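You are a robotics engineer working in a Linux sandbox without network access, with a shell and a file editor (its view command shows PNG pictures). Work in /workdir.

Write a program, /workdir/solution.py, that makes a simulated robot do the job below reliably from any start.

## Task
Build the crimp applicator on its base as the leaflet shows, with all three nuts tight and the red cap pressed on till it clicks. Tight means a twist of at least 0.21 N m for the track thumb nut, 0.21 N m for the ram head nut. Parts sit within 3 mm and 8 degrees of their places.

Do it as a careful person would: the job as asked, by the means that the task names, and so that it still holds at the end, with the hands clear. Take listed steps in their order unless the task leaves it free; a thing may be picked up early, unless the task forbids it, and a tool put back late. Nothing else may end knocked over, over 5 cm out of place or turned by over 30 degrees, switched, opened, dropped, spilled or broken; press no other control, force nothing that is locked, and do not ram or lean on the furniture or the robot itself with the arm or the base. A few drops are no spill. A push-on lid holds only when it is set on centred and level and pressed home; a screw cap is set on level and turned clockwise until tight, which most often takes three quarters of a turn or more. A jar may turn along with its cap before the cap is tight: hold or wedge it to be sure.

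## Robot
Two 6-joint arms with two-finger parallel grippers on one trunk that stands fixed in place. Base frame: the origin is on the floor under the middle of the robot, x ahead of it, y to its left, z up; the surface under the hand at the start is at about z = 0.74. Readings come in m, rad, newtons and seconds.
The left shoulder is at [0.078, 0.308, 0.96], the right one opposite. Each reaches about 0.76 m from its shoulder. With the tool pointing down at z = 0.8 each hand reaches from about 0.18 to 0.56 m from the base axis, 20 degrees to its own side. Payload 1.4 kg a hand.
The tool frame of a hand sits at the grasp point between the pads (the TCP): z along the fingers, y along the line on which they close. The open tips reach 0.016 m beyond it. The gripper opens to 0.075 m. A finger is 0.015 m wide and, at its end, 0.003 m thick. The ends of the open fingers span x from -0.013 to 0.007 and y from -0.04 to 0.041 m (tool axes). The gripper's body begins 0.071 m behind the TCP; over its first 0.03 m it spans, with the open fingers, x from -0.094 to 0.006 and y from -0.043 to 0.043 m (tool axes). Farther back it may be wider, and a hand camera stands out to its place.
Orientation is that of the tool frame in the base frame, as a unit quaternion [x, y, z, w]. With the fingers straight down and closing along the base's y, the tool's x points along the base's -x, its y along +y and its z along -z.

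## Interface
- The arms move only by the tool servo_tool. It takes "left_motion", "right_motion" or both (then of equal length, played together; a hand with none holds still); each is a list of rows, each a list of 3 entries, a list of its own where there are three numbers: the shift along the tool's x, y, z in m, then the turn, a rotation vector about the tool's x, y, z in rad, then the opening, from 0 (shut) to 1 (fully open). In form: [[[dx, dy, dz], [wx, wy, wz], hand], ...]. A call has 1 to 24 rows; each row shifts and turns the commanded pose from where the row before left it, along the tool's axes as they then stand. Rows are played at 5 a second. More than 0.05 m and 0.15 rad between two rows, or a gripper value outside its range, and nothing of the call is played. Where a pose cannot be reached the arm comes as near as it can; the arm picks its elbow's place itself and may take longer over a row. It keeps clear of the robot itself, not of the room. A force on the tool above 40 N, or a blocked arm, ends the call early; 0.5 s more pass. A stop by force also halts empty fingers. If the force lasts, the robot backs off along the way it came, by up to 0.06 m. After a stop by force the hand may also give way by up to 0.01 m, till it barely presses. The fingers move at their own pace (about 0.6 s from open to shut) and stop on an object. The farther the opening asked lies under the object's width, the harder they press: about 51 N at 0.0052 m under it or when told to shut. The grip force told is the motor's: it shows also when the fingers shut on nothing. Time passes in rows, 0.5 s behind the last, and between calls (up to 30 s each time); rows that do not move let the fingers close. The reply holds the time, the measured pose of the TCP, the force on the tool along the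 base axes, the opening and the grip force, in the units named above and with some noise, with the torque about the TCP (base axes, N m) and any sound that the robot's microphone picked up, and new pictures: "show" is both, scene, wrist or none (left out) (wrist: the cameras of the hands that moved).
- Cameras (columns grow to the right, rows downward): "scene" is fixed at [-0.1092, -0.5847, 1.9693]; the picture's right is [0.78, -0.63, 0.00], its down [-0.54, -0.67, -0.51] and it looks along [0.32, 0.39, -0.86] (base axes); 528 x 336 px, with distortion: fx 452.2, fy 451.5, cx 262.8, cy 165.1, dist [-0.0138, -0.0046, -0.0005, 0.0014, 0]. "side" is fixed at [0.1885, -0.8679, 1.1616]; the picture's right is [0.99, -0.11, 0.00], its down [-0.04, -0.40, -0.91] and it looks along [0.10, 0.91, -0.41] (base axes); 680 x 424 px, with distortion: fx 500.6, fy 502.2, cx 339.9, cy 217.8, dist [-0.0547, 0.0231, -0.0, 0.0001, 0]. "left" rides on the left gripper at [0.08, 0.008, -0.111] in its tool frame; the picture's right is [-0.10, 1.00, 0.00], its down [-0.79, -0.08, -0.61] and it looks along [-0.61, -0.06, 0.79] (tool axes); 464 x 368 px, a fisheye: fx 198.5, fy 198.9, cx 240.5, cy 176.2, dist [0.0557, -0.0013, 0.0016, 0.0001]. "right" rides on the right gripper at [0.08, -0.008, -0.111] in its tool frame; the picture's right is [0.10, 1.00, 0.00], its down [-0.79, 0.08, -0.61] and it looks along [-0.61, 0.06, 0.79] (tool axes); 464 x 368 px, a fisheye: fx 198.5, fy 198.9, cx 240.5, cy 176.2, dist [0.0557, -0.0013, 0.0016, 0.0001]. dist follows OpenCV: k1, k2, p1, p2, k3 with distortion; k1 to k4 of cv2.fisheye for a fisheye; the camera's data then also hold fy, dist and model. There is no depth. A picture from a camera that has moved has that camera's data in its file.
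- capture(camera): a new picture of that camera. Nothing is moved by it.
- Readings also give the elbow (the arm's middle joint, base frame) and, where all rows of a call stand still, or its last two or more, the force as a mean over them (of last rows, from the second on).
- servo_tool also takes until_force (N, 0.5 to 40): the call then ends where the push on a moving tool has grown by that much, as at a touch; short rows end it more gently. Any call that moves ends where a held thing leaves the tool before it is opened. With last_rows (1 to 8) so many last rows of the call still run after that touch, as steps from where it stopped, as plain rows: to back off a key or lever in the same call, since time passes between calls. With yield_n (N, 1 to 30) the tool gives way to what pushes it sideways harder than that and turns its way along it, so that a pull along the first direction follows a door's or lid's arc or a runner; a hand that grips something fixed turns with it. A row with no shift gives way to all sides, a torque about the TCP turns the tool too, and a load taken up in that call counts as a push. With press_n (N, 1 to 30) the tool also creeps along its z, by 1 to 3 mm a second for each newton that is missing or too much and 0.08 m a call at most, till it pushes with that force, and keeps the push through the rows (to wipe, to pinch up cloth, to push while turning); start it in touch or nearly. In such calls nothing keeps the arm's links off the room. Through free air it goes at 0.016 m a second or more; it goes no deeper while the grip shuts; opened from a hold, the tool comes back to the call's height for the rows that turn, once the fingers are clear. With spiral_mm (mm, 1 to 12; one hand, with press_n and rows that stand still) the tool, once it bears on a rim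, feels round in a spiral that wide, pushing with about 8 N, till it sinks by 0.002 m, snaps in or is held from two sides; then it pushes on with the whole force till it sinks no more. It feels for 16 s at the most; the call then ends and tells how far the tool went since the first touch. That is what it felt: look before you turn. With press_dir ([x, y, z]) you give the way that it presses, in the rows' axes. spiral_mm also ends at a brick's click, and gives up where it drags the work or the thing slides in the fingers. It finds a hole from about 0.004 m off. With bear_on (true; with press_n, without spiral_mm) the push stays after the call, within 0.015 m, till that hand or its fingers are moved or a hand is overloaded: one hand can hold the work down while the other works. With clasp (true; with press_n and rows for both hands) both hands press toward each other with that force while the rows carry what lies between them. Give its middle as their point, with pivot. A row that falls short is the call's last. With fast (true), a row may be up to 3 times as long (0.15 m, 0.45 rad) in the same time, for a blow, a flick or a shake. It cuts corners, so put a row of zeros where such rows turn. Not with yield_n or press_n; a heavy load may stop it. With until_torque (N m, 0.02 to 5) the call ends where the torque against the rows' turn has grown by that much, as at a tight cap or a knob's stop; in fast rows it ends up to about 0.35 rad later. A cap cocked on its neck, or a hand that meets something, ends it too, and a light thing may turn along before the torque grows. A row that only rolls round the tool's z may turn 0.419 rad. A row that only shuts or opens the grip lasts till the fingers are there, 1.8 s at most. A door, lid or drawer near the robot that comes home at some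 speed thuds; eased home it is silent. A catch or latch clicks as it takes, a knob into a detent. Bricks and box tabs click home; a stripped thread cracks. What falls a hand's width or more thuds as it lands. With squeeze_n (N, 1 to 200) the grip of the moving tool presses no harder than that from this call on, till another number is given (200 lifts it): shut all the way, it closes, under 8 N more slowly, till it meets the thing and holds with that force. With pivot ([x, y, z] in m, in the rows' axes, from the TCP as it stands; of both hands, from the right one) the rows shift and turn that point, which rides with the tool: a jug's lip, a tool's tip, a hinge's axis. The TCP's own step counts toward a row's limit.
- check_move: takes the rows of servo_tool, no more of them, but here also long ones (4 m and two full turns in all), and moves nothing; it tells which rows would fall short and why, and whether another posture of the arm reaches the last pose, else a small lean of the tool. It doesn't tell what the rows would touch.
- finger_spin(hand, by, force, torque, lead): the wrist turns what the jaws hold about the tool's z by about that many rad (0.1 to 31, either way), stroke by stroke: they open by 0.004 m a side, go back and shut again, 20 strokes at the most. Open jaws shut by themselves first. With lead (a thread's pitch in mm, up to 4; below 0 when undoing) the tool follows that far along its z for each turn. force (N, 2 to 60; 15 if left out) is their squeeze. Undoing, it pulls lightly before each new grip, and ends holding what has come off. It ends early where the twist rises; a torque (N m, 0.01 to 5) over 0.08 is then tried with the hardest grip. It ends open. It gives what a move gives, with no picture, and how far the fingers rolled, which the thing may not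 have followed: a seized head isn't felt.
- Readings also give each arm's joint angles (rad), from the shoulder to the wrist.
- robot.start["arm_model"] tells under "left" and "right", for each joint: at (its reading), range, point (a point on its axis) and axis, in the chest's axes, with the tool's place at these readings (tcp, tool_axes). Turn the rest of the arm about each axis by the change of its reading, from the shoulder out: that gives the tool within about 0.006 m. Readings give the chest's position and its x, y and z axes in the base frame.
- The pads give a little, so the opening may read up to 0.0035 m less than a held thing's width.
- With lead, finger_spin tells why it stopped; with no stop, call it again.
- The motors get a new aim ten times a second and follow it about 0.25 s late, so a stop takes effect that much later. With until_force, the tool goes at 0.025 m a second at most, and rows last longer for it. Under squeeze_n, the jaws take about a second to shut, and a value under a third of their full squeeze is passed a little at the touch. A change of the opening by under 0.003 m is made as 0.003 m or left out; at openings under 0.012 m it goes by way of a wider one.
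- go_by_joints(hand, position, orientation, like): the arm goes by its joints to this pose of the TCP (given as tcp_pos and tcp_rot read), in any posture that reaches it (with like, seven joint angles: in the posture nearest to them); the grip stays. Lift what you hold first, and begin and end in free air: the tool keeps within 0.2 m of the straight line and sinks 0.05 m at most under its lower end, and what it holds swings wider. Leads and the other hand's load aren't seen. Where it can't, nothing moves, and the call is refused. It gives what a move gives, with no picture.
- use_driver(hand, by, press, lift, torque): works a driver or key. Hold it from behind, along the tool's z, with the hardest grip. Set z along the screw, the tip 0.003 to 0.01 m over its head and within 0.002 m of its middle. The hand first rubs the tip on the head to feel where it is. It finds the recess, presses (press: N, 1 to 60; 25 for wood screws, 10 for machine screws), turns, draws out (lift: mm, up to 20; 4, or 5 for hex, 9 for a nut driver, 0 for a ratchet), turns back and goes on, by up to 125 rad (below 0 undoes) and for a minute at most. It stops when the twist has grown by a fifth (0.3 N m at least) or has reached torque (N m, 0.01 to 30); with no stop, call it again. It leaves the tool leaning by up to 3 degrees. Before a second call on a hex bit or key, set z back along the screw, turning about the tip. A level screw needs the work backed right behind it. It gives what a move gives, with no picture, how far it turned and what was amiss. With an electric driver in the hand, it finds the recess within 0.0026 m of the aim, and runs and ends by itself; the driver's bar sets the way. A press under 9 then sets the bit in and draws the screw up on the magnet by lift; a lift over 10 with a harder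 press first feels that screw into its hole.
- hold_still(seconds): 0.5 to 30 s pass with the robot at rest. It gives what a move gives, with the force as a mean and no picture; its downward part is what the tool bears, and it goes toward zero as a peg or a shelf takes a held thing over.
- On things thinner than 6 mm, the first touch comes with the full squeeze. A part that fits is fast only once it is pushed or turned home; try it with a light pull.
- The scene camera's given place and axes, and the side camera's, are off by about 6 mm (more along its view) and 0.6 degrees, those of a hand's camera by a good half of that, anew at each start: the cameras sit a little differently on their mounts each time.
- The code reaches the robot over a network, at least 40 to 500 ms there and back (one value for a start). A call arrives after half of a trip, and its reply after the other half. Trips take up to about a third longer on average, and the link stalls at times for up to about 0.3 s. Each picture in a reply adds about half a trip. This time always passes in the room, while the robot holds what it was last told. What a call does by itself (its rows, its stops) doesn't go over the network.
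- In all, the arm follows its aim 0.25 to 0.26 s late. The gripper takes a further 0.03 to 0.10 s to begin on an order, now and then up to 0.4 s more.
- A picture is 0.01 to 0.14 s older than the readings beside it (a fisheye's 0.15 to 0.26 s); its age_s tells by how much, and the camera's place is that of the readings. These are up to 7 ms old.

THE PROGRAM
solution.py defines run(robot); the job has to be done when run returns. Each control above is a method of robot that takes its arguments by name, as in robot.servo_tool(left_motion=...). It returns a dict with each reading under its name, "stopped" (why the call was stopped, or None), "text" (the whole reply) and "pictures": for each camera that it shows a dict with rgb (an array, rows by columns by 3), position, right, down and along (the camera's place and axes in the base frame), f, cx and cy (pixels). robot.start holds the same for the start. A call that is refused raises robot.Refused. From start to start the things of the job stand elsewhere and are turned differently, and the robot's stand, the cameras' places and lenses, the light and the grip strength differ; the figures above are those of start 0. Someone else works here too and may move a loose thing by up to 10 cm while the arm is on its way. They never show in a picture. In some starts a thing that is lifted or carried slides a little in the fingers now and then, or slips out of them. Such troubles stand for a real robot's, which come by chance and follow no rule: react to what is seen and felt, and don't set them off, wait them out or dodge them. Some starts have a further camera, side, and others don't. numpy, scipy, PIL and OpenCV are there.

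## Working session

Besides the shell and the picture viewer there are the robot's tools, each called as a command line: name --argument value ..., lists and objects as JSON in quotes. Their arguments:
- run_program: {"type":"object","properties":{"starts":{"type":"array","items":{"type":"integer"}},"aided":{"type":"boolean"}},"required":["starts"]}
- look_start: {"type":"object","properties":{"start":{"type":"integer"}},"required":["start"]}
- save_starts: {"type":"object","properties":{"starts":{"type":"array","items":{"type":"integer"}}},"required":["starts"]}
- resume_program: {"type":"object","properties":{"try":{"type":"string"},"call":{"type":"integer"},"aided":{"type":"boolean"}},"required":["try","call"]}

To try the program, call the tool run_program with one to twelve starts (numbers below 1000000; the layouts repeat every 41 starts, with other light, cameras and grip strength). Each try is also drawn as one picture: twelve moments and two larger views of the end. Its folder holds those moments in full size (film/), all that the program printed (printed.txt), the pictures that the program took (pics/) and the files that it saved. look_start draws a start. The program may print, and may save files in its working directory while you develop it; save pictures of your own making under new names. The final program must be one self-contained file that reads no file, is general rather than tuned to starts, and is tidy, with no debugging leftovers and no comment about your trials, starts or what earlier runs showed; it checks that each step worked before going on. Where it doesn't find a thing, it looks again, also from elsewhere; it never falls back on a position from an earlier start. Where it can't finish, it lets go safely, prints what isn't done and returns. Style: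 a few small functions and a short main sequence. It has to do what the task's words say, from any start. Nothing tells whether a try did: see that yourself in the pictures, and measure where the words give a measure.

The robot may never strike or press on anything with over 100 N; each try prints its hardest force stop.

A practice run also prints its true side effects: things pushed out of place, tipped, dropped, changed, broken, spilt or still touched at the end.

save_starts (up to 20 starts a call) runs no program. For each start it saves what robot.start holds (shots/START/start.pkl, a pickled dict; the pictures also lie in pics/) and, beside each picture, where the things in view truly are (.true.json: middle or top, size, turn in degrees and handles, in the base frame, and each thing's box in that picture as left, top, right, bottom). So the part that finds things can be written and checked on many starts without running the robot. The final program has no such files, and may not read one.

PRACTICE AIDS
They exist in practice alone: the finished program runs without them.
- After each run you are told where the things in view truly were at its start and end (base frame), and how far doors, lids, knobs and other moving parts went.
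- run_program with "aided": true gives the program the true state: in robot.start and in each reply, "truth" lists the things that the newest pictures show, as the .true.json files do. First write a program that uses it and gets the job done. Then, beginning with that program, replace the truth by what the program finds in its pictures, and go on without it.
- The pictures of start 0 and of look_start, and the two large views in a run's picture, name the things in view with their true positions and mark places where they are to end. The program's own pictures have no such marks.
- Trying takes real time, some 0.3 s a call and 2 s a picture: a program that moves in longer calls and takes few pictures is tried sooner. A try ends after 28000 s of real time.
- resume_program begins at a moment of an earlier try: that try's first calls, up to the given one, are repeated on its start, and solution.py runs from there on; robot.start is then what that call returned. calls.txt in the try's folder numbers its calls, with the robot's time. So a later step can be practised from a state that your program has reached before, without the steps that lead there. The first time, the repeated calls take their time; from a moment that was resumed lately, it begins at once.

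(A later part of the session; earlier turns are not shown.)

run_program --starts '[252,253,254,255,256,257,258,259,261,264,285,289]'

```text
start 252: the program ran to its end; ended at 1616 s after 753 calls; force stops 0; side effects: none; picture: runs/069_start252/film.png
truly, at the start (base frame, m): applicator base middle [0.485, 0.12, 0.778], turned -90.0 degrees; track spacer middle [0.279, 0.367, 0.75], turned 87.0 degrees; drag washer middle [0.394, 0.359, 0.752], turned -89.0 degrees; track spacer middle [0.497, 0.294, 0.756], turned -83.0 degrees; drag washer middle [0.395, 0.299, 0.752], turned -89.0 degrees; feed track middle [0.337, 0.452, 0.753], turned -89.0 degrees; strip guide middle [0.407, 0.454, 0.752], turned -89.0 degrees; pivot bush middle [0.619, 0.211, 0.746], turned -93.0 degrees; feed lever middle [0.496, 0.527, 0.753], turned -151.0 degrees; applicator ram middle [0.486, -0.075, 0.8], turned -90.0 degrees; wire anvil middle [0.402, -0.086, 0.761], turned 18.0 degrees; wire crimper middle [0.527, -0.165, 0.779], turned -90.0 degrees; insulation anvil middle [0.306, -0.266, 0.761], turned 5.0 degrees; insulation crimper middle [0.527, -0.235, 0.779], turned -90.0 degrees; wire dial middle [0.399, -0.028, 0.753], turned 146.0 degrees; insulation dial middle [0.413, -0.134, 0.753], turned 28.0 degrees
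truly, at the end (base frame, m): applicator base middle [0.485, 0.12, 0.778], turned -90.0 degrees; track spacer middle [0.47, 0.14, 0.766], turned 95.0 degrees; drag washer middle [0.47, 0.141, 0.794], turned -99.0 degrees; track spacer middle [0.469, 0.2, 0.766], turned 31.0 degrees; drag washer middle [0.469, 0.2, 0.794], turned 90.0 degrees; feed track middle [0.469, 0.16, 0.779], turned -90.0 degrees; strip guide middle [0.47, 0.17, 0.786], turned 90.0 degrees; pivot bush middle [0.521, 0.19, 0.764], turned -75.0 degrees; feed lever middle [0.521, 0.164, 0.775], turned -89.0 degrees; applicator ram middle [0.49, 0.071, 0.824], turned -91.0 degrees; wire anvil middle [0.482, 0.071, 0.773], turned 90.0 degrees; wire crimper middle [0.481, 0.071, 0.827], turned -91.0 degrees; insulation anvil middle [0.46, 0.07, 0.773], turned -90.0 degrees; insulation crimper middle [0.459, 0.071, 0.826], turned -91.0 degrees; wire dial middle [0.516, 0.071, 0.847], turned 82.0 degrees; insulation dial middle [0.517, 0.071, 0.857], turned 24.0 degrees
done

start 253: the program ran to its end; ended at 2339 s after 1068 calls; force stops 0; side effects: none; picture: runs/069_start253/film.png
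truly, at the start (base frame, m): applicator base middle [0.535, -0.03, 0.778], turned -90.0 degrees; track spacer middle [0.385, 0.21, 0.756], turned -90.0 degrees; drag washer middle [0.5, 0.286, 0.752], turned 61.0 degrees; track spacer middle [0.385, 0.15, 0.756], turned -90.0 degrees; drag washer middle [0.348, 0.119, 0.749], turned 108.0 degrees; feed track middle [0.39, 0.305, 0.753], turned -90.0 degrees; strip guide middle [0.46, 0.305, 0.752], turned -90.0 degrees; pivot bush middle [0.638, 0.059, 0.746], turned 3.0 degrees; feed lever middle [0.52, 0.387, 0.752], turned 138.0 degrees; applicator ram middle [0.536, -0.225, 0.8], turned -90.0 degrees; wire anvil middle [0.332, -0.2, 0.749], turned -29.0 degrees; wire crimper middle [0.577, -0.315, 0.779], turned -90.0 degrees; insulation anvil middle [0.368, -0.426, 0.761], turned -171.0 degrees; insulation crimper middle [0.577, -0.385, 0.779], turned -90.0 degrees; wire dial middle [0.437, -0.3, 0.753], turned 4.0 degrees; insulation dial middle [0.339, -0.285, 0.75], turned 178.0 degrees
truly, at the end (base frame, m): applicator base middle [0.535, -0.03, 0.778], turned -90.0 degrees; track spacer middle [0.521, -0.01, 0.766], turned -174.0 degrees; drag washer middle [0.52, 0.05, 0.794], turned -147.0 degrees; track spacer middle [0.519, 0.05, 0.766], turned 83.0 degrees; drag washer middle [0.52, -0.01, 0.794], turned -78.0 degrees; feed track middle [0.519, 0.01, 0.779], turned -90.0 degrees; strip guide middle [0.52, 0.021, 0.786], turned -90.0 degrees; pivot bush middle [0.571, 0.04, 0.764], turned -9.0 degrees; feed lever middle [0.571, 0.013, 0.775], turned -90.0 degrees; applicator ram middle [0.54, -0.079, 0.824], turned -92.0 degrees; wire anvil middle [0.532, -0.08, 0.773], turned 90.0 degrees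; wire crimper middle [0.532, -0.079, 0.827], turned -92.0 degrees; insulation anvil middle [0.51, -0.08, 0.773], turned 89.0 degrees; insulation crimper middle [0.51, -0.078, 0.827], turned -92.0 degrees; wire dial middle [0.567, -0.08, 0.847], turned 57.0 degrees; insulation dial middle [0.567, -0.08, 0.857], turned 99.0 degrees
insulation anvil: stopped in row 4 (right hand): the held thing left the tool; the commanded pose is now the measured one
insulation anvil: the insulation anvil is not where it was
feed lever: the feed lever is not where it was
done

start 254: the program ran to its end; ended at 1957 s after 808 calls; force stops 0; side effects: none; picture: runs/069_start254/film.png
truly, at the start (base frame, m): applicator base middle [0.485, -0.03, 0.778], turned -90.0 degrees; track spacer middle [0.324, 0.203, 0.756], turned -47.0 degrees; drag washer middle [0.395, 0.21, 0.752], turned -90.0 degrees; track spacer middle [0.479, 0.285, 0.756], turned -126.0 degrees; drag washer middle [0.394, 0.166, 0.752], turned 72.0 degrees; feed track middle [0.34, 0.305, 0.753], turned -90.0 degrees; strip guide middle [0.41, 0.305, 0.752], turned -90.0 degrees; pivot bush middle [0.527, 0.21, 0.754], turned -90.0 degrees; feed lever middle [0.579, 0.271, 0.751], turned 52.0 degrees; applicator ram middle [0.421, -0.223, 0.761], turned 146.0 degrees; wire anvil middle [0.423, -0.296, 0.761], turned 12.0 degrees; wire crimper middle [0.527, -0.315, 0.779], turned -90.0 degrees; insulation anvil middle [0.496, -0.36, 0.761], turned -62.0 degrees; insulation crimper middle [0.527, -0.385, 0.779], turned -90.0 degrees; wire dial middle [0.298, -0.274, 0.753], turned -117.0 degrees; insulation dial middle [0.366, -0.285, 0.753], turned 177.0 degrees
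truly, at the end (base frame, m): applicator base middle [0.485, -0.03, 0.778], turned -90.0 degrees; drag washer middle [0.469, -0.01, 0.794], turned 60.0 degrees; track spacer middle [0.47, 0.05, 0.766], turned 17.0 degrees; drag washer middle [0.469, 0.05, 0.794], turned 83.0 degrees; feed track middle [0.469, 0.01, 0.779], turned -90.0 degrees; strip guide middle [0.47, 0.02, 0.786], turned 90.0 degrees; pivot bush middle [0.521, 0.041, 0.764], turned 58.0 degrees; feed lever middle [0.521, 0.014, 0.775], turned -91.0 degrees; applicator ram middle [0.49, -0.079, 0.824], turned -91.0 degrees; wire anvil middle [0.482, -0.08, 0.773], turned 89.0 degrees; wire crimper middle [0.481, -0.079, 0.827], turned -91.0 degrees; insulation anvil middle [0.46, -0.08, 0.773], turned 90.0 degrees; insulation crimper middle [0.46, -0.079, 0.827], turned -91.0 degrees; wire dial middle [0.516, -0.079, 0.847], turned -17.0 degrees; insulation dial middle [0.516, -0.08, 0.857], turned -137.0 degrees; finger guard middle [0.437, -0.08, 0.793], turned 90.0 degrees
track spacer: the track spacer is not where it was
wire dial: no grasp takes the wire dial to its place
wire dial: no grasp takes the wire dial to its place
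done

start 255: the program ran to its end; ended at 2000 s after 871 calls; force stops 0; side effects: none; picture: runs/069_start255/film.png
truly, at the start (base frame, m): applicator base middle [0.585, -0.03, 0.778], turned -90.0 degrees; track spacer middle [0.418, 0.208, 0.756], turned -42.0 degrees; drag washer middle [0.495, 0.21, 0.752], turned -90.0 degrees; track spacer middle [0.496, 0.122, 0.756], turned 75.0 degrees; drag washer middle [0.394, 0.169, 0.749], turned -161.0 degrees; feed track middle [0.413, 0.281, 0.753], turned -156.0 degrees; strip guide middle [0.51, 0.305, 0.752], turned -90.0 degrees; pivot bush middle [0.627, 0.21, 0.754], turned -90.0 degrees; feed lever middle [0.39, 0.378, 0.749], turned -88.0 degrees; applicator ram middle [0.586, -0.225, 0.8], turned -90.0 degrees; wire anvil middle [0.498, -0.195, 0.761], turned -145.0 degrees; wire crimper middle [0.627, -0.315, 0.779], turned -90.0 degrees; insulation anvil middle [0.53, -0.349, 0.761], turned 42.0 degrees; insulation crimper middle [0.627, -0.385, 0.779], turned -90.0 degrees; wire dial middle [0.498, -0.245, 0.753], turned 67.0 degrees; insulation dial middle [0.396, -0.258, 0.752], turned 134.0 degrees
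truly, at the end (base frame, m): applicator base middle [0.585, -0.03, 0.778], turned -90.0 degrees; track spacer middle [0.57, 0.05, 0.766], turned -104.0 degrees; drag washer middle [0.57, 0.05, 0.794], turned -77.0 degrees; track spacer middle [0.57, -0.01, 0.766], turned 91.0 degrees; drag washer middle [0.57, -0.01, 0.794], turned 85.0 degrees; feed track middle [0.569, 0.01, 0.779], turned -90.0 degrees; strip guide middle [0.57, 0.02, 0.786], turned -90.0 degrees; pivot bush middle [0.621, 0.04, 0.764], turned -103.0 degrees; feed lever middle [0.621, 0.013, 0.775], turned -90.0 degrees; applicator ram middle [0.589, -0.08, 0.824], turned -90.0 degrees; wire anvil middle [0.582, -0.08, 0.773], turned -90.0 degrees; wire crimper middle [0.581, -0.079, 0.826], turned -91.0 degrees; insulation anvil middle [0.56, -0.08, 0.773], turned -91.0 degrees; insulation crimper middle [0.559, -0.079, 0.826], turned -90.0 degrees; wire dial middle [0.615, -0.08, 0.847], turned 20.0 degrees; insulation dial middle [0.616, -0.079, 0.857], turned -153.0 degrees
done

start 256: the program ran to its end; ended at 1875 s after 830 calls; force stops 0; side effects: none; picture: runs/069_start256/film.png
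truly, at the start (base frame, m): applicator base middle [0.585, 0.07, 0.778], turned -90.0 degrees; track spacer middle [0.435, 0.31, 0.756], turned -90.0 degrees; drag washer middle [0.495, 0.31, 0.752], turned -90.0 degrees; track spacer middle [0.377, 0.442, 0.75], turned 96.0 degrees; drag washer middle [0.496, 0.216, 0.75], turned 10.0 degrees; feed track middle [0.421, 0.385, 0.753], turned -173.0 degrees; strip guide middle [0.51, 0.405, 0.752], turned -90.0 degrees; pivot bush middle [0.627, 0.31, 0.754], turned -90.0 degrees; feed lever middle [0.57, 0.406, 0.753], turned -90.0 degrees; applicator ram middle [0.586, -0.125, 0.8], turned -90.0 degrees; wire anvil middle [0.483, -0.135, 0.761], turned 150.0 degrees; wire crimper middle [0.627, -0.215, 0.779], turned -90.0 degrees; insulation anvil middle [0.381, -0.308, 0.753], turned -157.0 degrees; insulation crimper middle [0.627, -0.285, 0.779], turned -90.0 degrees; wire dial middle [0.412, -0.102, 0.753], turned 12.0 degrees; insulation dial middle [0.413, -0.191, 0.753], turned 101.0 degrees
truly, at the end (base frame, m): applicator base middle [0.585, 0.07, 0.778], turned -90.0 degrees; track spacer middle [0.57, 0.15, 0.766], turned 84.0 degrees; drag washer middle [0.57, 0.15, 0.794], turned 92.0 degrees; track spacer middle [0.57, 0.09, 0.766], turned -177.0 degrees; drag washer middle [0.57, 0.09, 0.794], turned 91.0 degrees; feed track middle [0.569, 0.11, 0.779], turned -90.0 degrees; strip guide middle [0.569, 0.12, 0.786], turned 90.0 degrees; pivot bush middle [0.621, 0.14, 0.764], turned -128.0 degrees; feed lever middle [0.621, 0.113, 0.775], turned -91.0 degrees; applicator ram middle [0.59, 0.02, 0.824], turned -91.0 degrees; wire anvil middle [0.582, 0.02, 0.773], turned 90.0 degrees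; wire crimper middle [0.581, 0.021, 0.827], turned -91.0 degrees; insulation anvil middle [0.56, 0.02, 0.773], turned -89.0 degrees; insulation crimper middle [0.559, 0.021, 0.826], turned -91.0 degrees; wire dial middle [0.616, 0.02, 0.847], turned 93.0 degrees; insulation dial middle [0.616, 0.02, 0.857], turned 159.0 degrees
done

start 257: the program ran to its end; ended at 1990 s after 902 calls; force stops 1, the hardest at 40 N; side effects: none; picture: runs/069_start257/film.png
truly, at the start (base frame, m): applicator base middle [0.425, 0.031, 0.778], turned -92.0 degrees; track spacer middle [0.285, 0.26, 0.756], turned -90.0 degrees; drag washer middle [0.345, 0.26, 0.752], turned -90.0 degrees; track spacer middle [0.24, 0.236, 0.752], turned 97.0 degrees; drag washer middle [0.345, 0.2, 0.752], turned -90.0 degrees; feed track middle [0.29, 0.355, 0.753], turned -90.0 degrees; strip guide middle [0.36, 0.355, 0.752], turned -90.0 degrees; pivot bush middle [0.477, 0.26, 0.754], turned -90.0 degrees; feed lever middle [0.464, 0.315, 0.753], turned 176.0 degrees; applicator ram middle [0.409, -0.194, 0.765], turned -90.0 degrees; wire anvil middle [0.356, -0.242, 0.761], turned 53.0 degrees; wire crimper middle [0.477, -0.265, 0.779], turned -90.0 degrees; insulation anvil middle [0.253, -0.328, 0.761], turned -173.0 degrees; insulation crimper middle [0.477, -0.335, 0.779], turned -90.0 degrees; wire dial middle [0.315, -0.179, 0.753], turned -49.0 degrees; insulation dial middle [0.308, -0.271, 0.753], turned -79.0 degrees
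truly, at the end (base frame, m): applicator base middle [0.425, 0.031, 0.778], turned -92.0 degrees; track spacer middle [0.412, 0.111, 0.766], turned -23.0 degrees; drag washer middle [0.412, 0.111, 0.794], turned -36.0 degrees; track spacer middle [0.41, 0.051, 0.766], turned -67.0 degrees; drag washer middle [0.41, 0.051, 0.794], turned -175.0 degrees; feed track middle [0.411, 0.071, 0.779], turned -92.0 degrees; strip guide middle [0.412, 0.081, 0.786], turned 88.0 degrees; pivot bush middle [0.463, 0.099, 0.764], turned -90.0 degrees; feed lever middle [0.462, 0.073, 0.775], turned -92.0 degrees; applicator ram middle [0.428, -0.019, 0.824], turned -93.0 degrees; wire anvil middle [0.419, -0.019, 0.773], turned 88.0 degrees; wire crimper middle [0.419, -0.019, 0.827], turned -93.0 degrees; insulation anvil middle [0.397, -0.019, 0.773], turned -92.0 degrees; insulation crimper middle [0.397, -0.017, 0.827], turned 87.0 degrees; wire dial middle [0.454, -0.02, 0.847], turned -148.0 degrees; insulation dial middle [0.454, -0.021, 0.857], turned -26.0 degrees
pivot bush: the pivot bush is not under the hand
pivot bush: the pivot bush is not where it was
red cap: stopped in row 6 (right hand): the force on the tool passed its limit at 40 N (the readings are from after the stop); the commanded pose is now the measured one
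insulation crimper: stopped in row 6 (right hand): the held thing left the tool; the commanded pose is now the measured one
done

start 258: the program ran to its end; ended at 1806 s after 781 calls; force stops 0; side effects: none; picture: runs/069_start258/film.png
truly, at the start (base frame, m): applicator base middle [0.485, 0.02, 0.778], turned -90.0 degrees; track spacer middle [0.356, 0.242, 0.756], turned -18.0 degrees; drag washer middle [0.405, 0.256, 0.752], turned 138.0 degrees; track spacer middle [0.476, 0.182, 0.756], turned -2.0 degrees; drag washer middle [0.422, 0.172, 0.752], turned -146.0 degrees; feed track middle [0.34, 0.355, 0.753], turned -90.0 degrees; strip guide middle [0.427, 0.339, 0.752], turned -179.0 degrees; pivot bush middle [0.527, 0.26, 0.754], turned -90.0 degrees; feed lever middle [0.482, 0.436, 0.752], turned -42.0 degrees; applicator ram middle [0.486, -0.175, 0.8], turned -90.0 degrees; wire anvil middle [0.314, -0.21, 0.761], turned 134.0 degrees; wire crimper middle [0.527, -0.265, 0.779], turned -90.0 degrees; insulation anvil middle [0.343, -0.378, 0.761], turned 5.0 degrees; insulation crimper middle [0.527, -0.335, 0.779], turned -90.0 degrees; wire dial middle [0.372, -0.153, 0.753], turned 116.0 degrees; insulation dial middle [0.425, -0.245, 0.753], turned 82.0 degrees
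truly, at the end (base frame, m): applicator base middle [0.485, 0.02, 0.778], turned -90.0 degrees; track spacer middle [0.47, 0.04, 0.766], turned -152.0 degrees; drag washer middle [0.469, 0.04, 0.794], turned -92.0 degrees; track spacer middle [0.469, 0.101, 0.766], turned 153.0 degrees; drag washer middle [0.469, 0.101, 0.794], turned 37.0 degrees; feed track middle [0.469, 0.06, 0.779], turned -90.0 degrees; strip guide middle [0.469, 0.07, 0.786], turned 90.0 degrees; pivot bush middle [0.521, 0.091, 0.764], turned -116.0 degrees; feed lever middle [0.52, 0.064, 0.775], turned -90.0 degrees; applicator ram middle [0.49, -0.029, 0.824], turned -90.0 degrees; wire anvil middle [0.482, -0.03, 0.773], turned 90.0 degrees; wire crimper middle [0.482, -0.029, 0.827], turned -91.0 degrees; insulation anvil middle [0.46, -0.029, 0.773], turned 90.0 degrees; insulation crimper middle [0.459, -0.029, 0.826], turned -90.0 degrees; wire dial middle [0.516, -0.03, 0.847], turned 37.0 degrees; insulation dial middle [0.516, -0.029, 0.857], turned 147.0 degrees
thumb nut: the thumb nut is not where it was
done

start 259: the program ran to its end; ended at 1916 s after 773 calls; force stops 0; side effects: none; picture: runs/069_start259/film.png
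truly, at the start (base frame, m): applicator base middle [0.485, 0.12, 0.778], turned -90.0 degrees; track spacer middle [0.358, 0.345, 0.756], turned -59.0 degrees; drag washer middle [0.409, 0.378, 0.752], turned 87.0 degrees; track spacer middle [0.416, 0.304, 0.756], turned -48.0 degrees; drag washer middle [0.375, 0.263, 0.749], turned -12.0 degrees; feed track middle [0.3, 0.45, 0.753], turned 121.0 degrees; strip guide middle [0.41, 0.455, 0.752], turned -90.0 degrees; pivot bush middle [0.527, 0.36, 0.754], turned -90.0 degrees; feed lever middle [0.492, 0.424, 0.753], turned -134.0 degrees; applicator ram middle [0.435, -0.067, 0.761], turned 174.0 degrees; wire anvil middle [0.448, -0.119, 0.761], turned 132.0 degrees; wire crimper middle [0.527, -0.165, 0.779], turned -90.0 degrees; insulation anvil middle [0.357, -0.285, 0.761], turned -18.0 degrees; insulation crimper middle [0.527, -0.235, 0.779], turned -90.0 degrees; wire dial middle [0.302, -0.047, 0.753], turned -21.0 degrees; insulation dial middle [0.367, -0.13, 0.753], turned -88.0 degrees
truly, at the end (base frame, m): applicator base middle [0.485, 0.12, 0.778], turned -90.0 degrees; track spacer middle [0.469, 0.2, 0.766], turned -25.0 degrees; drag washer middle [0.469, 0.14, 0.794], turned 36.0 degrees; track spacer middle [0.469, 0.14, 0.766], turned -96.0 degrees; drag washer middle [0.47, 0.2, 0.794], turned 136.0 degrees; feed track middle [0.469, 0.159, 0.779], turned -90.0 degrees; strip guide middle [0.47, 0.17, 0.786], turned 90.0 degrees; pivot bush middle [0.52, 0.19, 0.764], turned -105.0 degrees; feed lever middle [0.52, 0.164, 0.775], turned -90.0 degrees; applicator ram middle [0.49, 0.07, 0.824], turned -90.0 degrees; wire anvil middle [0.482, 0.07, 0.773], turned 90.0 degrees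; wire crimper middle [0.481, 0.07, 0.827], turned -90.0 degrees; insulation anvil middle [0.46, 0.07, 0.773], turned 90.0 degrees; insulation crimper middle [0.459, 0.07, 0.826], turned -90.0 degrees; wire dial middle [0.516, 0.07, 0.847], turned 18.0 degrees; insulation dial middle [0.515, 0.07, 0.857], turned -64.0 degrees
drag washer: the drag washer is not under the hand
drag washer: the drag washer is not where it was
done

start 261: the program ran to its end; ended at 1850 s after 882 calls; force stops 0; side effects: none; picture: runs/069_start261/film.png
truly, at the start (base frame, m): applicator base middle [0.585, 0.02, 0.778], turned -90.0 degrees; track spacer middle [0.387, 0.354, 0.748], turned 52.0 degrees; drag washer middle [0.495, 0.26, 0.752], turned -90.0 degrees; track spacer middle [0.417, 0.176, 0.756], turned -17.0 degrees; drag washer middle [0.498, 0.22, 0.752], turned 47.0 degrees; feed track middle [0.44, 0.355, 0.753], turned -90.0 degrees; strip guide middle [0.51, 0.355, 0.752], turned -90.0 degrees; pivot bush middle [0.738, 0.089, 0.746], turned 162.0 degrees; feed lever middle [0.609, 0.392, 0.753], turned -142.0 degrees; applicator ram middle [0.586, -0.175, 0.8], turned -90.0 degrees; wire anvil middle [0.434, -0.212, 0.761], turned 26.0 degrees; wire crimper middle [0.627, -0.265, 0.779], turned -90.0 degrees; insulation anvil middle [0.476, -0.415, 0.749], turned 69.0 degrees; insulation crimper middle [0.627, -0.335, 0.779], turned -90.0 degrees; wire dial middle [0.471, -0.155, 0.753], turned -121.0 degrees; insulation dial middle [0.493, -0.228, 0.753], turned 67.0 degrees
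truly, at the end (base frame, m): applicator base middle [0.585, 0.02, 0.778], turned -90.0 degrees; track spacer middle [0.57, 0.1, 0.766], turned 62.0 degrees; drag washer middle [0.57, 0.1, 0.794], turned 51.0 degrees; track spacer middle [0.571, 0.04, 0.766], turned -93.0 degrees; drag washer middle [0.57, 0.041, 0.794], turned 65.0 degrees; feed track middle [0.569, 0.059, 0.779], turned -90.0 degrees; strip guide middle [0.57, 0.07, 0.786], turned 90.0 degrees; pivot bush middle [0.62, 0.09, 0.764], turned 132.0 degrees; feed lever middle [0.621, 0.062, 0.775], turned -90.0 degrees; applicator ram middle [0.586, -0.175, 0.8], turned -90.0 degrees; wire anvil middle [0.582, -0.03, 0.773], turned 89.0 degrees; wire crimper middle [0.627, -0.265, 0.779], turned -90.0 degrees; insulation anvil middle [0.56, -0.03, 0.773], turned 91.0 degrees; insulation crimper middle [0.627, -0.335, 0.779], turned -90.0 degrees; wire dial middle [0.471, -0.155, 0.753], turned -121.0 degrees; insulation dial middle [0.493, -0.228, 0.753], turned 67.0 degrees
pivot bush: the pivot bush is not where it was
thumb nut: the thumb nut is not between the fingers
ram: the right camera can't get a view
ram: the right camera can't get a view
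ram: the right camera can't get a view
ram: the right camera can't get a view
ram: the right camera can't get a view
ram: the right camera can't get a view
ram: the right camera can't get a view
ram: the right camera can't get a view
ram: the right camera can't get a view
ram: the right camera can't get a view
ram: the right camera can't get a view
ram: the right camera can't get a view
ram: the right camera can't get a view
ram: the right camera can't get a view
NOT DONE gave up on the ram

start 264: the program ran to its end; ended at 1942 s after 861 calls; force stops 0; side effects: none; picture: runs/069_start264/film.png
truly, at the start (base frame, m): applicator base middle [0.535, -0.03, 0.778], turned -90.0 degrees; track spacer middle [0.323, 0.284, 0.75], turned 95.0 degrees; drag washer middle [0.438, 0.211, 0.752], turned -90.0 degrees; track spacer middle [0.568, 0.267, 0.756], turned -104.0 degrees; drag washer middle [0.436, 0.131, 0.752], turned -177.0 degrees; feed track middle [0.383, 0.306, 0.753], turned -90.0 degrees; strip guide middle [0.453, 0.306, 0.752], turned -90.0 degrees; pivot bush middle [0.637, 0.022, 0.746], turned -111.0 degrees; feed lever middle [0.53, 0.361, 0.753], turned -93.0 degrees; applicator ram middle [0.536, -0.225, 0.8], turned -90.0 degrees; wire anvil middle [0.491, -0.184, 0.761], turned 103.0 degrees; wire crimper middle [0.577, -0.315, 0.779], turned -90.0 degrees; insulation anvil middle [0.387, -0.465, 0.749], turned 88.0 degrees; insulation crimper middle [0.577, -0.385, 0.779], turned -90.0 degrees; wire dial middle [0.418, -0.244, 0.753], turned -75.0 degrees; insulation dial middle [0.408, -0.313, 0.753], turned -62.0 degrees
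truly, at the end (base frame, m): applicator base middle [0.535, -0.03, 0.778], turned -90.0 degrees; track spacer middle [0.52, 0.051, 0.766], turned -135.0 degrees; drag washer middle [0.52, -0.01, 0.794], turned -141.0 degrees; track spacer middle [0.52, -0.01, 0.766], turned -138.0 degrees; drag washer middle [0.52, 0.05, 0.794], turned -15.0 degrees; feed track middle [0.52, 0.009, 0.779], turned -90.0 degrees; strip guide middle [0.52, 0.02, 0.786], turned -90.0 degrees; pivot bush middle [0.571, 0.04, 0.764], turned -147.0 degrees; feed lever middle [0.572, 0.013, 0.775], turned -90.0 degrees; applicator ram middle [0.54, -0.08, 0.824], turned -91.0 degrees; wire anvil middle [0.532, -0.08, 0.773], turned 90.0 degrees; wire crimper middle [0.532, -0.079, 0.827], turned -91.0 degrees; insulation anvil middle [0.51, -0.08, 0.773], turned -90.0 degrees; insulation crimper middle [0.51, -0.079, 0.826], turned -91.0 degrees; wire dial middle [0.566, -0.079, 0.847], turned -135.0 degrees; insulation dial middle [0.566, -0.08, 0.857], turned 9.0 degrees
track spacer: the track spacer is not under the hand
track spacer: the track spacer is not where it was
done

start 285: the program ran to its end; ended at 2200 s after 992 calls; force stops 0; side effects: none; picture: runs/069_start285/film.png
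truly, at the start (base frame, m): applicator base middle [0.485, 0.07, 0.778], turned -90.0 degrees; track spacer middle [0.312, 0.315, 0.756], turned 122.0 degrees; drag washer middle [0.395, 0.31, 0.752], turned -90.0 degrees; track spacer middle [0.355, 0.223, 0.756], turned 52.0 degrees; drag washer middle [0.326, 0.269, 0.752], turned 122.0 degrees; feed track middle [0.34, 0.405, 0.753], turned -90.0 degrees; strip guide middle [0.41, 0.405, 0.752], turned -90.0 degrees; pivot bush middle [0.534, 0.227, 0.754], turned -136.0 degrees; feed lever middle [0.575, 0.367, 0.752], turned -173.0 degrees; applicator ram middle [0.425, -0.161, 0.761], turned 91.0 degrees; wire anvil middle [0.377, -0.049, 0.744], turned 155.0 degrees; wire crimper middle [0.527, -0.215, 0.779], turned -90.0 degrees; insulation anvil middle [0.431, -0.23, 0.761], turned -102.0 degrees; insulation crimper middle [0.527, -0.285, 0.779], turned -90.0 degrees; wire dial middle [0.359, -0.17, 0.753], turned 106.0 degrees; insulation dial middle [0.289, -0.194, 0.75], turned 14.0 degrees
truly, at the end (base frame, m): applicator base middle [0.485, 0.07, 0.778], turned -90.0 degrees; track spacer middle [0.47, 0.151, 0.766], turned -174.0 degrees; drag washer middle [0.47, 0.15, 0.794], turned 92.0 degrees; track spacer middle [0.469, 0.09, 0.766], turned -33.0 degrees; drag washer middle [0.469, 0.09, 0.794], turned 11.0 degrees; feed track middle [0.469, 0.109, 0.779], turned -90.0 degrees; strip guide middle [0.47, 0.12, 0.786], turned -90.0 degrees; pivot bush middle [0.52, 0.14, 0.764], turned 32.0 degrees; feed lever middle [0.521, 0.114, 0.775], turned -90.0 degrees; applicator ram middle [0.49, 0.021, 0.824], turned -92.0 degrees; wire anvil middle [0.482, 0.02, 0.773], turned -89.0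 degrees; wire crimper middle [0.481, 0.021, 0.827], turned -92.0 degrees; insulation anvil middle [0.46, 0.02, 0.773], turned -90.0 degrees; insulation crimper middle [0.459, 0.022, 0.827], turned -92.0 degrees; wire dial middle [0.516, 0.02, 0.847], turned 160.0 degrees; insulation dial middle [0.517, 0.02, 0.857], turned -158.0 degrees
wire anvil: stopped in row 5 (left hand): the held thing left the tool; the commanded pose is now the measured one
feed lever: stopped in row 4 (left hand): the held thing left the tool; the commanded pose is now the measured one
strip guide: stopped in row 4 (left hand): the held thing left the tool; the commanded pose is now the measured one
wire crimper: stopped in row 6 (right hand): the held thing left the tool; the commanded pose is now the measured one
done

start 289: the program ran to its end; ended at 1911 s after 814 calls; force stops 0; side effects: none; picture: runs/069_start289/film.png
truly, at the start (base frame, m): applicator base middle [0.535, -0.03, 0.778], turned -90.0 degrees; track spacer middle [0.329, 0.302, 0.75], turned -103.0 degrees; drag washer middle [0.449, 0.232, 0.752], turned 8.0 degrees; track spacer middle [0.339, 0.19, 0.752], turned -147.0 degrees; drag washer middle [0.568, 0.266, 0.752], turned 170.0 degrees; feed track middle [0.39, 0.305, 0.753], turned -90.0 degrees; strip guide middle [0.46, 0.305, 0.752], turned -90.0 degrees; pivot bush middle [0.577, 0.21, 0.754], turned -90.0 degrees; feed lever middle [0.527, 0.129, 0.753], turned 153.0 degrees; applicator ram middle [0.445, -0.243, 0.77], turned -165.0 degrees; wire anvil middle [0.521, -0.189, 0.761], turned 117.0 degrees; wire crimper middle [0.577, -0.315, 0.779], turned -90.0 degrees; insulation anvil middle [0.339, -0.424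, 0.753], turned -123.0 degrees; insulation crimper middle [0.577, -0.385, 0.779], turned -90.0 degrees; wire dial middle [0.429, -0.15, 0.745], turned 31.0 degrees; insulation dial middle [0.348, -0.171, 0.75], turned -23.0 degrees
truly, at the end (base frame, m): applicator base middle [0.535, -0.03, 0.778], turned -90.0 degrees; track spacer middle [0.52, 0.05, 0.766], turned 19.0 degrees; drag washer middle [0.52, 0.05, 0.794], turned 157.0 degrees; track spacer middle [0.52, -0.011, 0.766], turned 103.0 degrees; drag washer middle [0.52, -0.009, 0.794], turned -79.0 degrees; feed track middle [0.519, 0.009, 0.779], turned -90.0 degrees; strip guide middle [0.521, 0.02, 0.786], turned -90.0 degrees; pivot bush middle [0.571, 0.04, 0.764], turned -130.0 degrees; feed lever middle [0.571, 0.013, 0.775], turned -90.0 degrees; applicator ram middle [0.54, -0.079, 0.824], turned -91.0 degrees; wire anvil middle [0.532, -0.08, 0.773], turned 90.0 degrees; wire crimper middle [0.531, -0.079, 0.827], turned -92.0 degrees; insulation anvil middle [0.51, -0.08, 0.773], turned -90.0 degrees; insulation crimper middle [0.509, -0.078, 0.827], turned -91.0 degrees; wire dial middle [0.566, -0.08, 0.847], turned -38.0 degrees; insulation dial middle [0.566, -0.08, 0.857], turned -100.0 degrees
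done
```

```bash
cd /workdir; grep -n "STEP 13" -B12 -A28 runs/069_start261/log.txt | cut -c1-330 | head -90; grep -h " lag " runs/069_start*/log.txt | cut -c1-120 | head -30
```

```text
404-1446    stroke 75 total 5.62 0 [ 0.38 -0.29 -0.96] w 26.2 [-3.2  1.1  0.8] [-0.08, -0.02, 0.06]
405-1452    stroke 75 total 5.83 0 [ 0.74 -0.29 -0.69] w 26.6 [-4.5  1.2  1. ] [-0.18, 0.05, 0.07]
406-1459    stroke 75 total 6.04 0 [ 1.38 -1.59  0.78] w 26.6 [-3.5  1.6  0.2] [-0.12, 0.14, 0.07]
407-1464 stopped: stopped in row 4 (left hand): the torque grew by the amount asked; the commanded pose is now the measured one []
408-1465    stroke 35 total 6.14 1 [ 1.27 -0.04 -0.05] w 26.6 [-2.2  0.4 -1.3] [0.07, -0.04, 0.02]
409-1471 stopped: stopped in row 7 (left hand): the torque grew by the amount asked; the commanded pose is now the measured one []
410-1472    stroke 17 total 6.18 2 [ 2.54  0.02 -0.41] w 25.6 [-2.9  1.5 -1.7] [-0.03, -0.11, -0.03]
411-1475 stopped: stopped in row 3 (left hand): the torque grew by the amount asked; the commanded pose is now the measured one []
412-1476    stroke 3 total 6.19 3 [2.13 0.53 0.44] w 26.6 [-3.1  0.5 -1.6] [0.04, -0.02, 0.05]
413-1478   base 0.48 479 [ 0.67 -0.18  1.09  0.01 -0.45  0.1 ]
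414-1478   seat 101 [-0.17  0.11  0.15 -0.22  0.3   0.  ] like 0.65 [0.42 0.15 0.19 0.18 0.05 0.09]
415-1478 CHECKPOINT 12 732
416:1478 STEP 13 ram attempt 0
417-1480 TROUBLE the right camera can't get a view 
418:1480 STEP 13 ram attempt 1
419-1481 TROUBLE the right camera can't get a view 
420:1481 STEP 13 ram attempt 2
421-1481 TROUBLE the right camera can't get a view 
422:1481 STEP 13 ram attempt 3
423-1486 search 0.3917481216553915 0.5149864671332984 418 [0.59 0.02 0.74]
424-1500 board 0.8383704781778782 [ 0.07 -0.04 -0.   -0.    0.    0.04]
425-1516 board 0.4735944351734078 [-0.01  0.13 -0.    0.01 -0.    0.12]
426-1530 parts ram 0.92 [1,-196] t0 | wire crimper 0.80 [42,-286] t0 | insulation crimper 0.67 [42,-356] t0 | wire dial 0.92 [-115,-176] t2 | insulation dial 1.06 [-92,-249] t2 | guard 0.85 [-87,-346] t0 | head nut 1.01 [-38,-431] t13
427-1530 TROUBLE the right camera can't get a view 
428:1530 STEP 13 ram attempt 4
429-1530 TROUBLE the right camera can't get a view 
430:1530 STEP 13 ram attempt 5
431-1530 TROUBLE the right camera can't get a view 
432:1530 STEP 13 ram attempt 6
433-1538 search 0.43912568753163517 0.5729140571925951 460 [0.59 0.02 0.74]
434-1552 board 0.835448362653317 [-0.06 -0.25  0.   -0.   -0.   -0.07]
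435-1567 board 0.46524412428910983 [ 0.03 -0.13  0.   -0.    0.   -0.04]
436-1579 parts ram 0.92 [1,-196] t0 | wire crimper 0.80 [42,-286] t0 | insulation crimper 0.64 [42,-356] t0 | wire dial 0.92 [-115,-175] t3 | insulation dial 1.06 [-92,-249] t3 | guard 0.85 [-87,-346] t0 | head nut 0.99 [-40,-431] t14
437-1579 TROUBLE the right camera can't get a view 
438:1579 STEP 13 ram attempt 7
439-1579 TROUBLE the right camera can't get a view 
440:1579 STEP 13 ram attempt 8
441-1579 TROUBLE the right camera can't get a view 
442:1579 STEP 13 ram attempt 9
443-1587 search 0.4521413891472025 0.549763535008286 462 [0.59 0.02 0.74]
444-1601 board 0.8362237937072438 [-0.02  0.11 -0.    0.    0.    0.07]
445-1615 board 0.4648383256231814 [-0.18  0.18  0.    0.01 -0.    0.08]
446-1629 parts ram 0.93 [1,-196] t0 | wire crimper 0.80 [42,-286] t0 | insulation crimper 0.62 [42,-356] t0 | wire dial 0.90 [-115,-175] t2 | insulation dial 1.07 [-92,-249] t2 | guard 0.85 [-87,-346] t0 | head nut 0.99 [-39,-431] t14
447-1629 TROUBLE the right camera can't get a view 
448:1629 STEP 13 ram attempt 10
449-1630 TROUBLE the right camera can't get a view 
450:1630 STEP 13 ram attempt 11
451-1630 TROUBLE the right camera can't get a view 
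452:1630 STEP 13 ram attempt 12
453-1638 search 0.43525668144941476 0.5620405114215353 460 [0.59 0.02 0.74]
454-1651 board 0.8389207223773884 [ 0.03  0.05  0.   -0.    0.   -0.04]
455-1664 board 0.46670265687504836 [ 0.3   0.   -0.01 -0.01  0.   -0.06]
456-1676 parts ram 0.93 [1,-196] t0 | wire crimper 0.75 [42,-286] t0 | insulation crimper 0.62 [42,-356] t0 | wire dial 0.95 [-115,-175] t3 | insulation dial 1.06 [-92,-249] t2 | guard 0.85 [-87,-346] t0 | head nut 1.03 [-38,-430] t12
457-1676 TROUBLE the right camera can't get a view 
458:1676 STEP 13 ram attempt 13
459-1676 TROUBLE the right camera can't get a view 
460-1680 END
1179   lag [ -2.19   1.8  -11.71   0.57   0.89   0.11] [-4.7  1.3 -2.9]
 539   lag [ -3.33   3.22 -12.39   0.99   1.35   0.22] [-0.6  1.2 -0.9]
 841   lag [  1.8    5.61 -11.61   1.77  -0.24   0.31] [ 4.5 -1.2 -3.9]
 769   lag [ -4.24   3.74 -13.11   1.33   1.4    0.07] [-3.5 -0.1 -3.4]
 947   lag [ -3.27   2.06 -11.43   0.85   1.35  -0.08] [ 2.3 -0.3 -3.4]
 926   lag [ -1.91   3.31 -12.96   1.75   1.09   0.27] [-0.5  0.4 -2.3]
 573   lag [ -0.8    5.04 -11.17   1.76   1.04   0.16] [-2.4  1.  -1.4]
 822   lag [ -5.97   2.1  -12.47   2.15   0.94  -0.08] [ 0.   1.  -2.7]
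```

```bash
cd /workdir && awk '/STEP . red cap/{f=1} f{print; n++} n>60{exit}' runs/069_start257/log.txt | cut -c1-260
```

```text
 836 STEP 6 red cap attempt 0
 838 stopped: stopped in row 6 (right hand): the force on the tool passed its limit at 40 N (the readings are from after the stop); the commanded pose is now the measured one []
 838 TROUBLE stopped in row 6 (right hand): the force on the tool passed its limit at 40 N (the readings are from after the stop); the commanded pose is now the measured one 
 838 STEP 6 red cap attempt 1
 845 search 0.3738449059834635 0.5658092498779297 656 [0.42 0.03 0.74]
 861 board 0.6143396934921717 [-0.21 -0.38  0.01 -0.01  0.    0.02]
 877 board 0.5077355809346673 [-0.08 -0.22 -0.01  0.   -0.   -0.03]
 905 parts red cap 1.08 [50,145] t0 | feed track 0.82 [-147,321] t1 | strip guide 0.85 [-76,324] t4 | drag washer 0.85 [-89,228] t0 | drag washer 0.78 [-87,167] t0 | thumb nut 0.96 [-39,154] t3 | thumb nut 0.82 [-43,245] t3 | ram 0.67 [-7,-226] t90 | wire crim
 917   choices 26 [(2.02, 0.67, 0.86, 'L', 0), (2.01, 0.67, 0.86, 'L', 0), (2.01, 0.67, 0.86, 'L', 0), (1.89, 0.67, 0.86, 'L', 0)]
 917   examined red cap 0.67 like 0.86 111 moved 1.2 True 
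 921 plan red cap share 0.0 lean 0 1.5 [('left', 0, 1, 0.0, 0, [0.46, 0.1, 0.78], [0.0, 0.0, 1.0])]
 924   hover 0.67 like 0.84 56 [ 0.25 -1.52  0.27 -0.05  0.01 -0.  ]
 925    reach [ 0.51 -0.19  0.4  -0.1  -0.11 -0.09] [ 0.4 -0.2  0.8]
 926   shut [ 0.44 -0.63  0.62  0.01 -0.03 -0.05] width 16.8 of 18.0
 927   held 0.76 like 0.80 29 [-0.02  0.1   0.11 -0.02 -0.15  0.  ]
 929   lifted [-1.36  1.18 33.89  0.02  0.18  0.09] [-0.1  1.7 -1.4] w 16.8
 936   base 0.44 234 [-0.72 -0.65  0.43 -0.26  0.14 -0.06]
 936   held 0.48 like 0.63 29 [-0.05  0.08 -0.02  0.05  0.19  0.  ]
 938   base 0.41 199 [-0.34 -0.23  0.86 -0.37  0.16  0.12]
 938   held 0.63 like 0.72 29 [ 0.1  -0.19  0.05 -0.06 -0.16 -0.  ]
 940   peck aim [ 0.02 -0.12  0.  ] got [ 0.09 -0.7   0.04] h -1.5 F [-1.   0.7  5.1]
 942   peck aim [0.14 0.49 0.  ] got [-1.17  1.11  0.06] h -1.8 F [-1.5 -0.1  5.6]
 945   peck aim [0.45 0.51 0.  ] got [-0.12  1.96  0.03] h -9.1 F [ 0.7 -0.8  2.5]
 946    ['heard: snap']
 946   press 5 [ 0.69  1.36 -0.05] h -0.8 F [ 2.3 -1.9  8.3]
 948   base 0.45 197 [-0.58  0.72  0.75 -0.2   0.27  0.05]
 948   seat 56 [ 0.2   0.21  0.71  0.36 -0.03 -0.  ] like 0.72 [0.4  0.4  0.35 0.18 0.28]
 948 CHECKPOINT 6 391
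 948 STEP 7 feed track attempt 0
 955   choices 18 [(1.48, 0.38, 0.75, 'L', 0), (1.38, 0.37, 0.75, 'L', 0), (1.32, 0.37, 0.74, 'f', 1), (1.24, 0.32, 0.56, 'L', 0)]
 955   examined feed track 0.38 like 0.75 244 moved 1.3 True 
 955 plan feed track share 0.0 lean 0 1.0 [('left', 1, 1, 0.0, 0, [0.41, 0.08, 0.78], [0.0, 0.0, 1.0])]
 958   hover 0.35 like 0.81 105 [-0.58 -1.58 -0.68 -0.12  0.01 -0.11]
 960    reach [ 0.48 -1.02 -3.21  0.54 -0.04 -0.14] [-1.9 -3.6  8.5]
 961    reach [ 0.15 -0.71 -3.2   0.48 -0.03 -0.1 ] [-0.2 -2.  10.2]
 962    touched [-0.38 -1.45 -4.06  0.15 -0.01  0.07] [ 0.1 -0.8 -0.9]
 963   shut [-0.37 -0.5  -4.43 -0.29  0.03  0.17] width 41.7 of 42.0
 965   slid? 0.38/0.82 0.44/0.75 [-1.6   0.66  2.8  -0.01 -5.68 -0.14]
 965   held 0.38 like 0.82 97 [-0.22  0.2   0.28  0.28 -0.67 -0.26]
 966   lifted [-1.93 -0.1  33.27 -0.12 -0.19  0.02] [-0.3 -0.3 -4.7] w 41.7
 966   ends 1.19 0.71 86
 971   base 0.45 186 [-0.22  1.54  0.83 -0.18 -0.43  0.11]
 971   held 0.49 like 0.85 97 [-0.24  0.3   0.53 -0.07 -2.09  0.32]
 973   peck aim [ 0.   -0.   -0.21] got [ 1.27 -1.63 -0.09] h -2.3 F [-1.9  2.6  3.2]
 975   base 0.47 198 [-0.97  0.76 -0.57  0.18 -0.   -0.  ]
 975   held 0.48 like 0.87 97 [ 0.73 -0.14 -0.87  0.06  1.99 -0.2 ]
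 975   depth by camera 0.4
 977   peck aim [ 0.   -0.   -0.21] got [-1.45 -0.57 -0.45] h -15.1 F [ 0.8 -0.1 -1.4]
 980   lower [-1.19 -1.1  -0.29] h -3.3 F [ 0.7 -0.1  1.7]
 983   base first 0.31 0.31 0.32
 983   base 0.32 389 [-0.76  0.33  0.38  0.4   0.08 -0.08]
 983   seat 93 [-0.51  0.33 -0.65  0.14 -0.12  0.12] like 0.91 [0.53 0.41 0.34 0.31 0.25 0.25 0.23 0.21 0.23 0.11 0.11 0.11 0.1  0.06 0.12]
 983   ends 1.50 0.90 81
 983 CHECKPOINT 7 417
 983 STEP 8 strip guide attempt 0
 990   choices 14 [(1.89, 0.61, 0.89, 'L', 0), (1.89, 0.61, 0.89, 'L', 0), (1.89, 0.61, 0.89, 'L', 0), (1.87, 0.61, 0.89, 'L', 0)]
 990   examined strip guide 0.61 like 0.89 240 moved 0.6 True 
 993 plan strip guide share 0.0 lean 0 5.1 [('left', 0, 0, 0.0, 0, [0.41, 0.08, 0.78], [0.0, 0.0, 1.0])]
 997   hover 0.58 like 0.79 114 [-0.81  0.44  0.36  0.05  0.03  0.25]
 999    reach [ 0.44  0.64 -0.52  0.15 -0.34  0.16] [-0.8  1.4  1.8]
1000   shut [ 0.45  0.12 -0.43  0.21 -0.17  0.15] width 23.4 of 24.0
```

```bash
cd /workdir && grep -B28 "STEP 6 red cap attempt 0" runs/069_start257/log.txt | cut -c1-200; grep -n "83[0-9]\.[0-9] s\|84[0-9]\.[0-9] s" runs/069_start257/calls.txt; ls runs/069_start257/ runs/069_start257/film | head -60; cat dev/t37.py
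```

```text
 750   peck aim [-0.48 -0.98  0.  ] got [-0.86 -1.14 -0.02] h 0.1 F [-1.1 -0.5  6.8]
 753   peck aim [0.38 1.25 0.  ] got [-0.79  2.74  0.19] h -10.1 F [ 0.2 -0.4  0.1]
 757   lower [0.09 2.59 0.23] h -0.5 F [-1.1  0.5  3.9]
 759   base first 0.32 0.32 0.32
 759   base 0.32 379 [-0.16  1.47  0.73  0.11  0.14  0.21]
 760   seat 69 [-0.2  -0.02  0.1   0.13 -1.05 -0.  ] like 0.63 [0.39 0.44 0.19 0.26 0.29 0.29 0.27 0.12 0.1  0.11 0.13 0.09 0.06 0.1  0.07 0.06 0.05 0.14 0.11 0.11 0.06 0.08]
 760 CHECKPOINT 4 291
 760 STEP 5 track spacer attempt 0
 772   choices 47 [(1.07, 0.37, 0.6, 'f', 26), (1.04, 0.35, 0.59, 'f', 27), (1.04, 0.35, 0.59, 'f', 27), (1.01, 0.34, 0.57, 'f', 30)]
 772   examined track spacer 0.37 like 0.60 154 moved 0.8 False 
 793 plan track spacer share 0.0 lean 0 6.7 [('right', 0, 2, 45.0, 0, [0.41, 0.05, 0.76], [0.0, 0.0, 1.0])]
 800   hover 0.54 like 0.83 77 [-0.75 -0.42 -0.81 -0.93 -3.47 -0.47]
 802    reach [-1.41  1.   -2.1  -0.26  0.25  0.16] [-0.3 -0.1  1.7]
 804    reach [-1.41  0.82 -1.79 -0.18  0.03  0.09] [ 1.2 -1.   1.1]
 805    reach [-0.48  0.85 -1.46 -0.15 -0.05  0.07] [-0.1 -2.   0.9]
 805   shut [-0.4   3.9  -2.23 -0.75 -0.07 -0.05] width 18.9 of 19.8
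 807   held 0.61 like 0.89 52 [ 0.51  0.1  -0.06  0.04 -4.91  0.05]
 808   lifted [-0.12 -2.19 30.14 -0.44  0.33 -0.03] [-0.1  0.9 -0.5] w 18.6
 816   base 0.5 485 [-1.13  0.58  0.12  0.05  0.15  0.22]
 816   held 0.51 like 0.84 51 [ 1.67 -0.27  0.8  -0.06  4.43 -0.08]
 818   peck aim [ 0.03 -0.03  0.  ] got [-1.4   0.03  0.18] h -9.3 F [0.4 2.3 3.4]
 823   lower [ 1.6  -0.25  1.13] h 38.9 F [-4.4  0.6 12.9]
 827   lower [-2.57  0.99  0.11] h 10.9 F [2.5 1.2 0.2]
 829   lower [0.11 0.16 0.05] h 3.4 F [-0.8 -0.2  4.6]
 833   lower [ 0.11 -0.88  0.52] h 1.8 F [-0.8  2.2  7.9]
 836   base 0.45 641 [-1.52  0.85  0.76  0.09  0.05  0.16]
 836   seat 66 [-0.01 -0.18 -0.32  0.72  0.15 -0.02] like 0.75 [0.48 0.31 0.22 0.35 0.41 0.34 0.29 0.19 0.16 0.19 0.12 0.12 0.09 0.12 0.11 0.09 0.08 0.05 0.05 0.06 0.08 0.06]
 836 CHECKPOINT 5 324
 836 STEP 6 red cap attempt 0
365:365 843.0 s go_by_joints
366:366 847.2 s servo_tool
834:834 1835.0 s servo_tool
835:835 1836.2 s servo_tool
836:836 1837.0 s servo_tool
837:837 1842.6 s servo_tool
838:838 1844.6 s servo_tool
839:839 1845.4 s servo_tool
840:840 1848.9 s servo_tool
runs/069_start257/:
calls.txt
cp_0.pkl
cp_1.pkl
cp_10.pkl
cp_11.pkl
cp_12.pkl
cp_13.pkl
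cp_14.pkl
cp_15.pkl
cp_16.pkl
cp_17.pkl
cp_18.pkl
cp_19.pkl
cp_2.pkl
cp_3.pkl
cp_4.pkl
cp_5.pkl
cp_6.pkl
cp_7.pkl
cp_8.pkl
cp_9.pkl
cp_start.pkl
film
film.png
log.txt
pics
printed.txt
sheet0.png
sheet1.png
sheet2.png
sheet3.png
sheet4.png
sheet5.png
sheet6.png
solution.py
truth.pkl
views.pkl

runs/069_start257/film:
00_0s.png
01_54s.png
02_110s.png
03_168s.png
04_282s.png
05_449s.png
06_701s.png
07_912s.png
08_1125s.png
09_1315s.png
10_1626s.png
11_1990s.png
import sys; sys.path.insert(0,'/workdir/dev')
import core
from core import *
class Rb: start=pickle.load(open('/workdir/shots/37/start.pkl','rb')); Refused=Exception
def cps(run): return {l.split()[2]:int(l.split()[3]) for l in open(f'/workdir/runs/{run}/log.txt') if 'CHECKPOINT' in l}
def after(run,k,n):
    c=cps(run)[str(k)]; return [d for d in recorded(run) if d['call']>c][:n]
if __name__=='__main__':
    run='045_start26'; bench=restore(Rb,f'runs/{run}/cp_18.pkl'); part=bench.loose[0]
    R=after(run,18,17); views=[as_view(d) for d in R[:2]]
    t=time.time(); f,level=recognise(bench,part,views); print(time.time()-t,f.support,f.likeness,level,carry(inverse(bench.base),part.kind.centre(f.at)))
    ims=[closeup(v,part.kind.centre(f.at),0.03,[(part.shape,f.at)],300) for v in views]
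    locate(bench,[as_view(d) for d in R[3:]],[part],0.34); note_parts(bench)
    part.at,part.level=f.at,level
    try: plan(bench,part,STEPS[19])
    except Trouble as e: print(e)
    save('v/a.png',np.hstack(ims))
    for run,k in (('045_start30',2),('045_start33',1)):
        bench=restore(Rb,f'runs/{run}/cp_{k}.pkl'); step=STEPS[k+1]; part=[p for p in bench.loose if p.kind is step.kind][0]
        views=[as_view(d) for d in after(run,k,2)]
        f,level=recognise(bench,part,views); part.at,part.level=f.at,level
        t=time.time(); plan(bench,part,step); print(time.time()-t)
```

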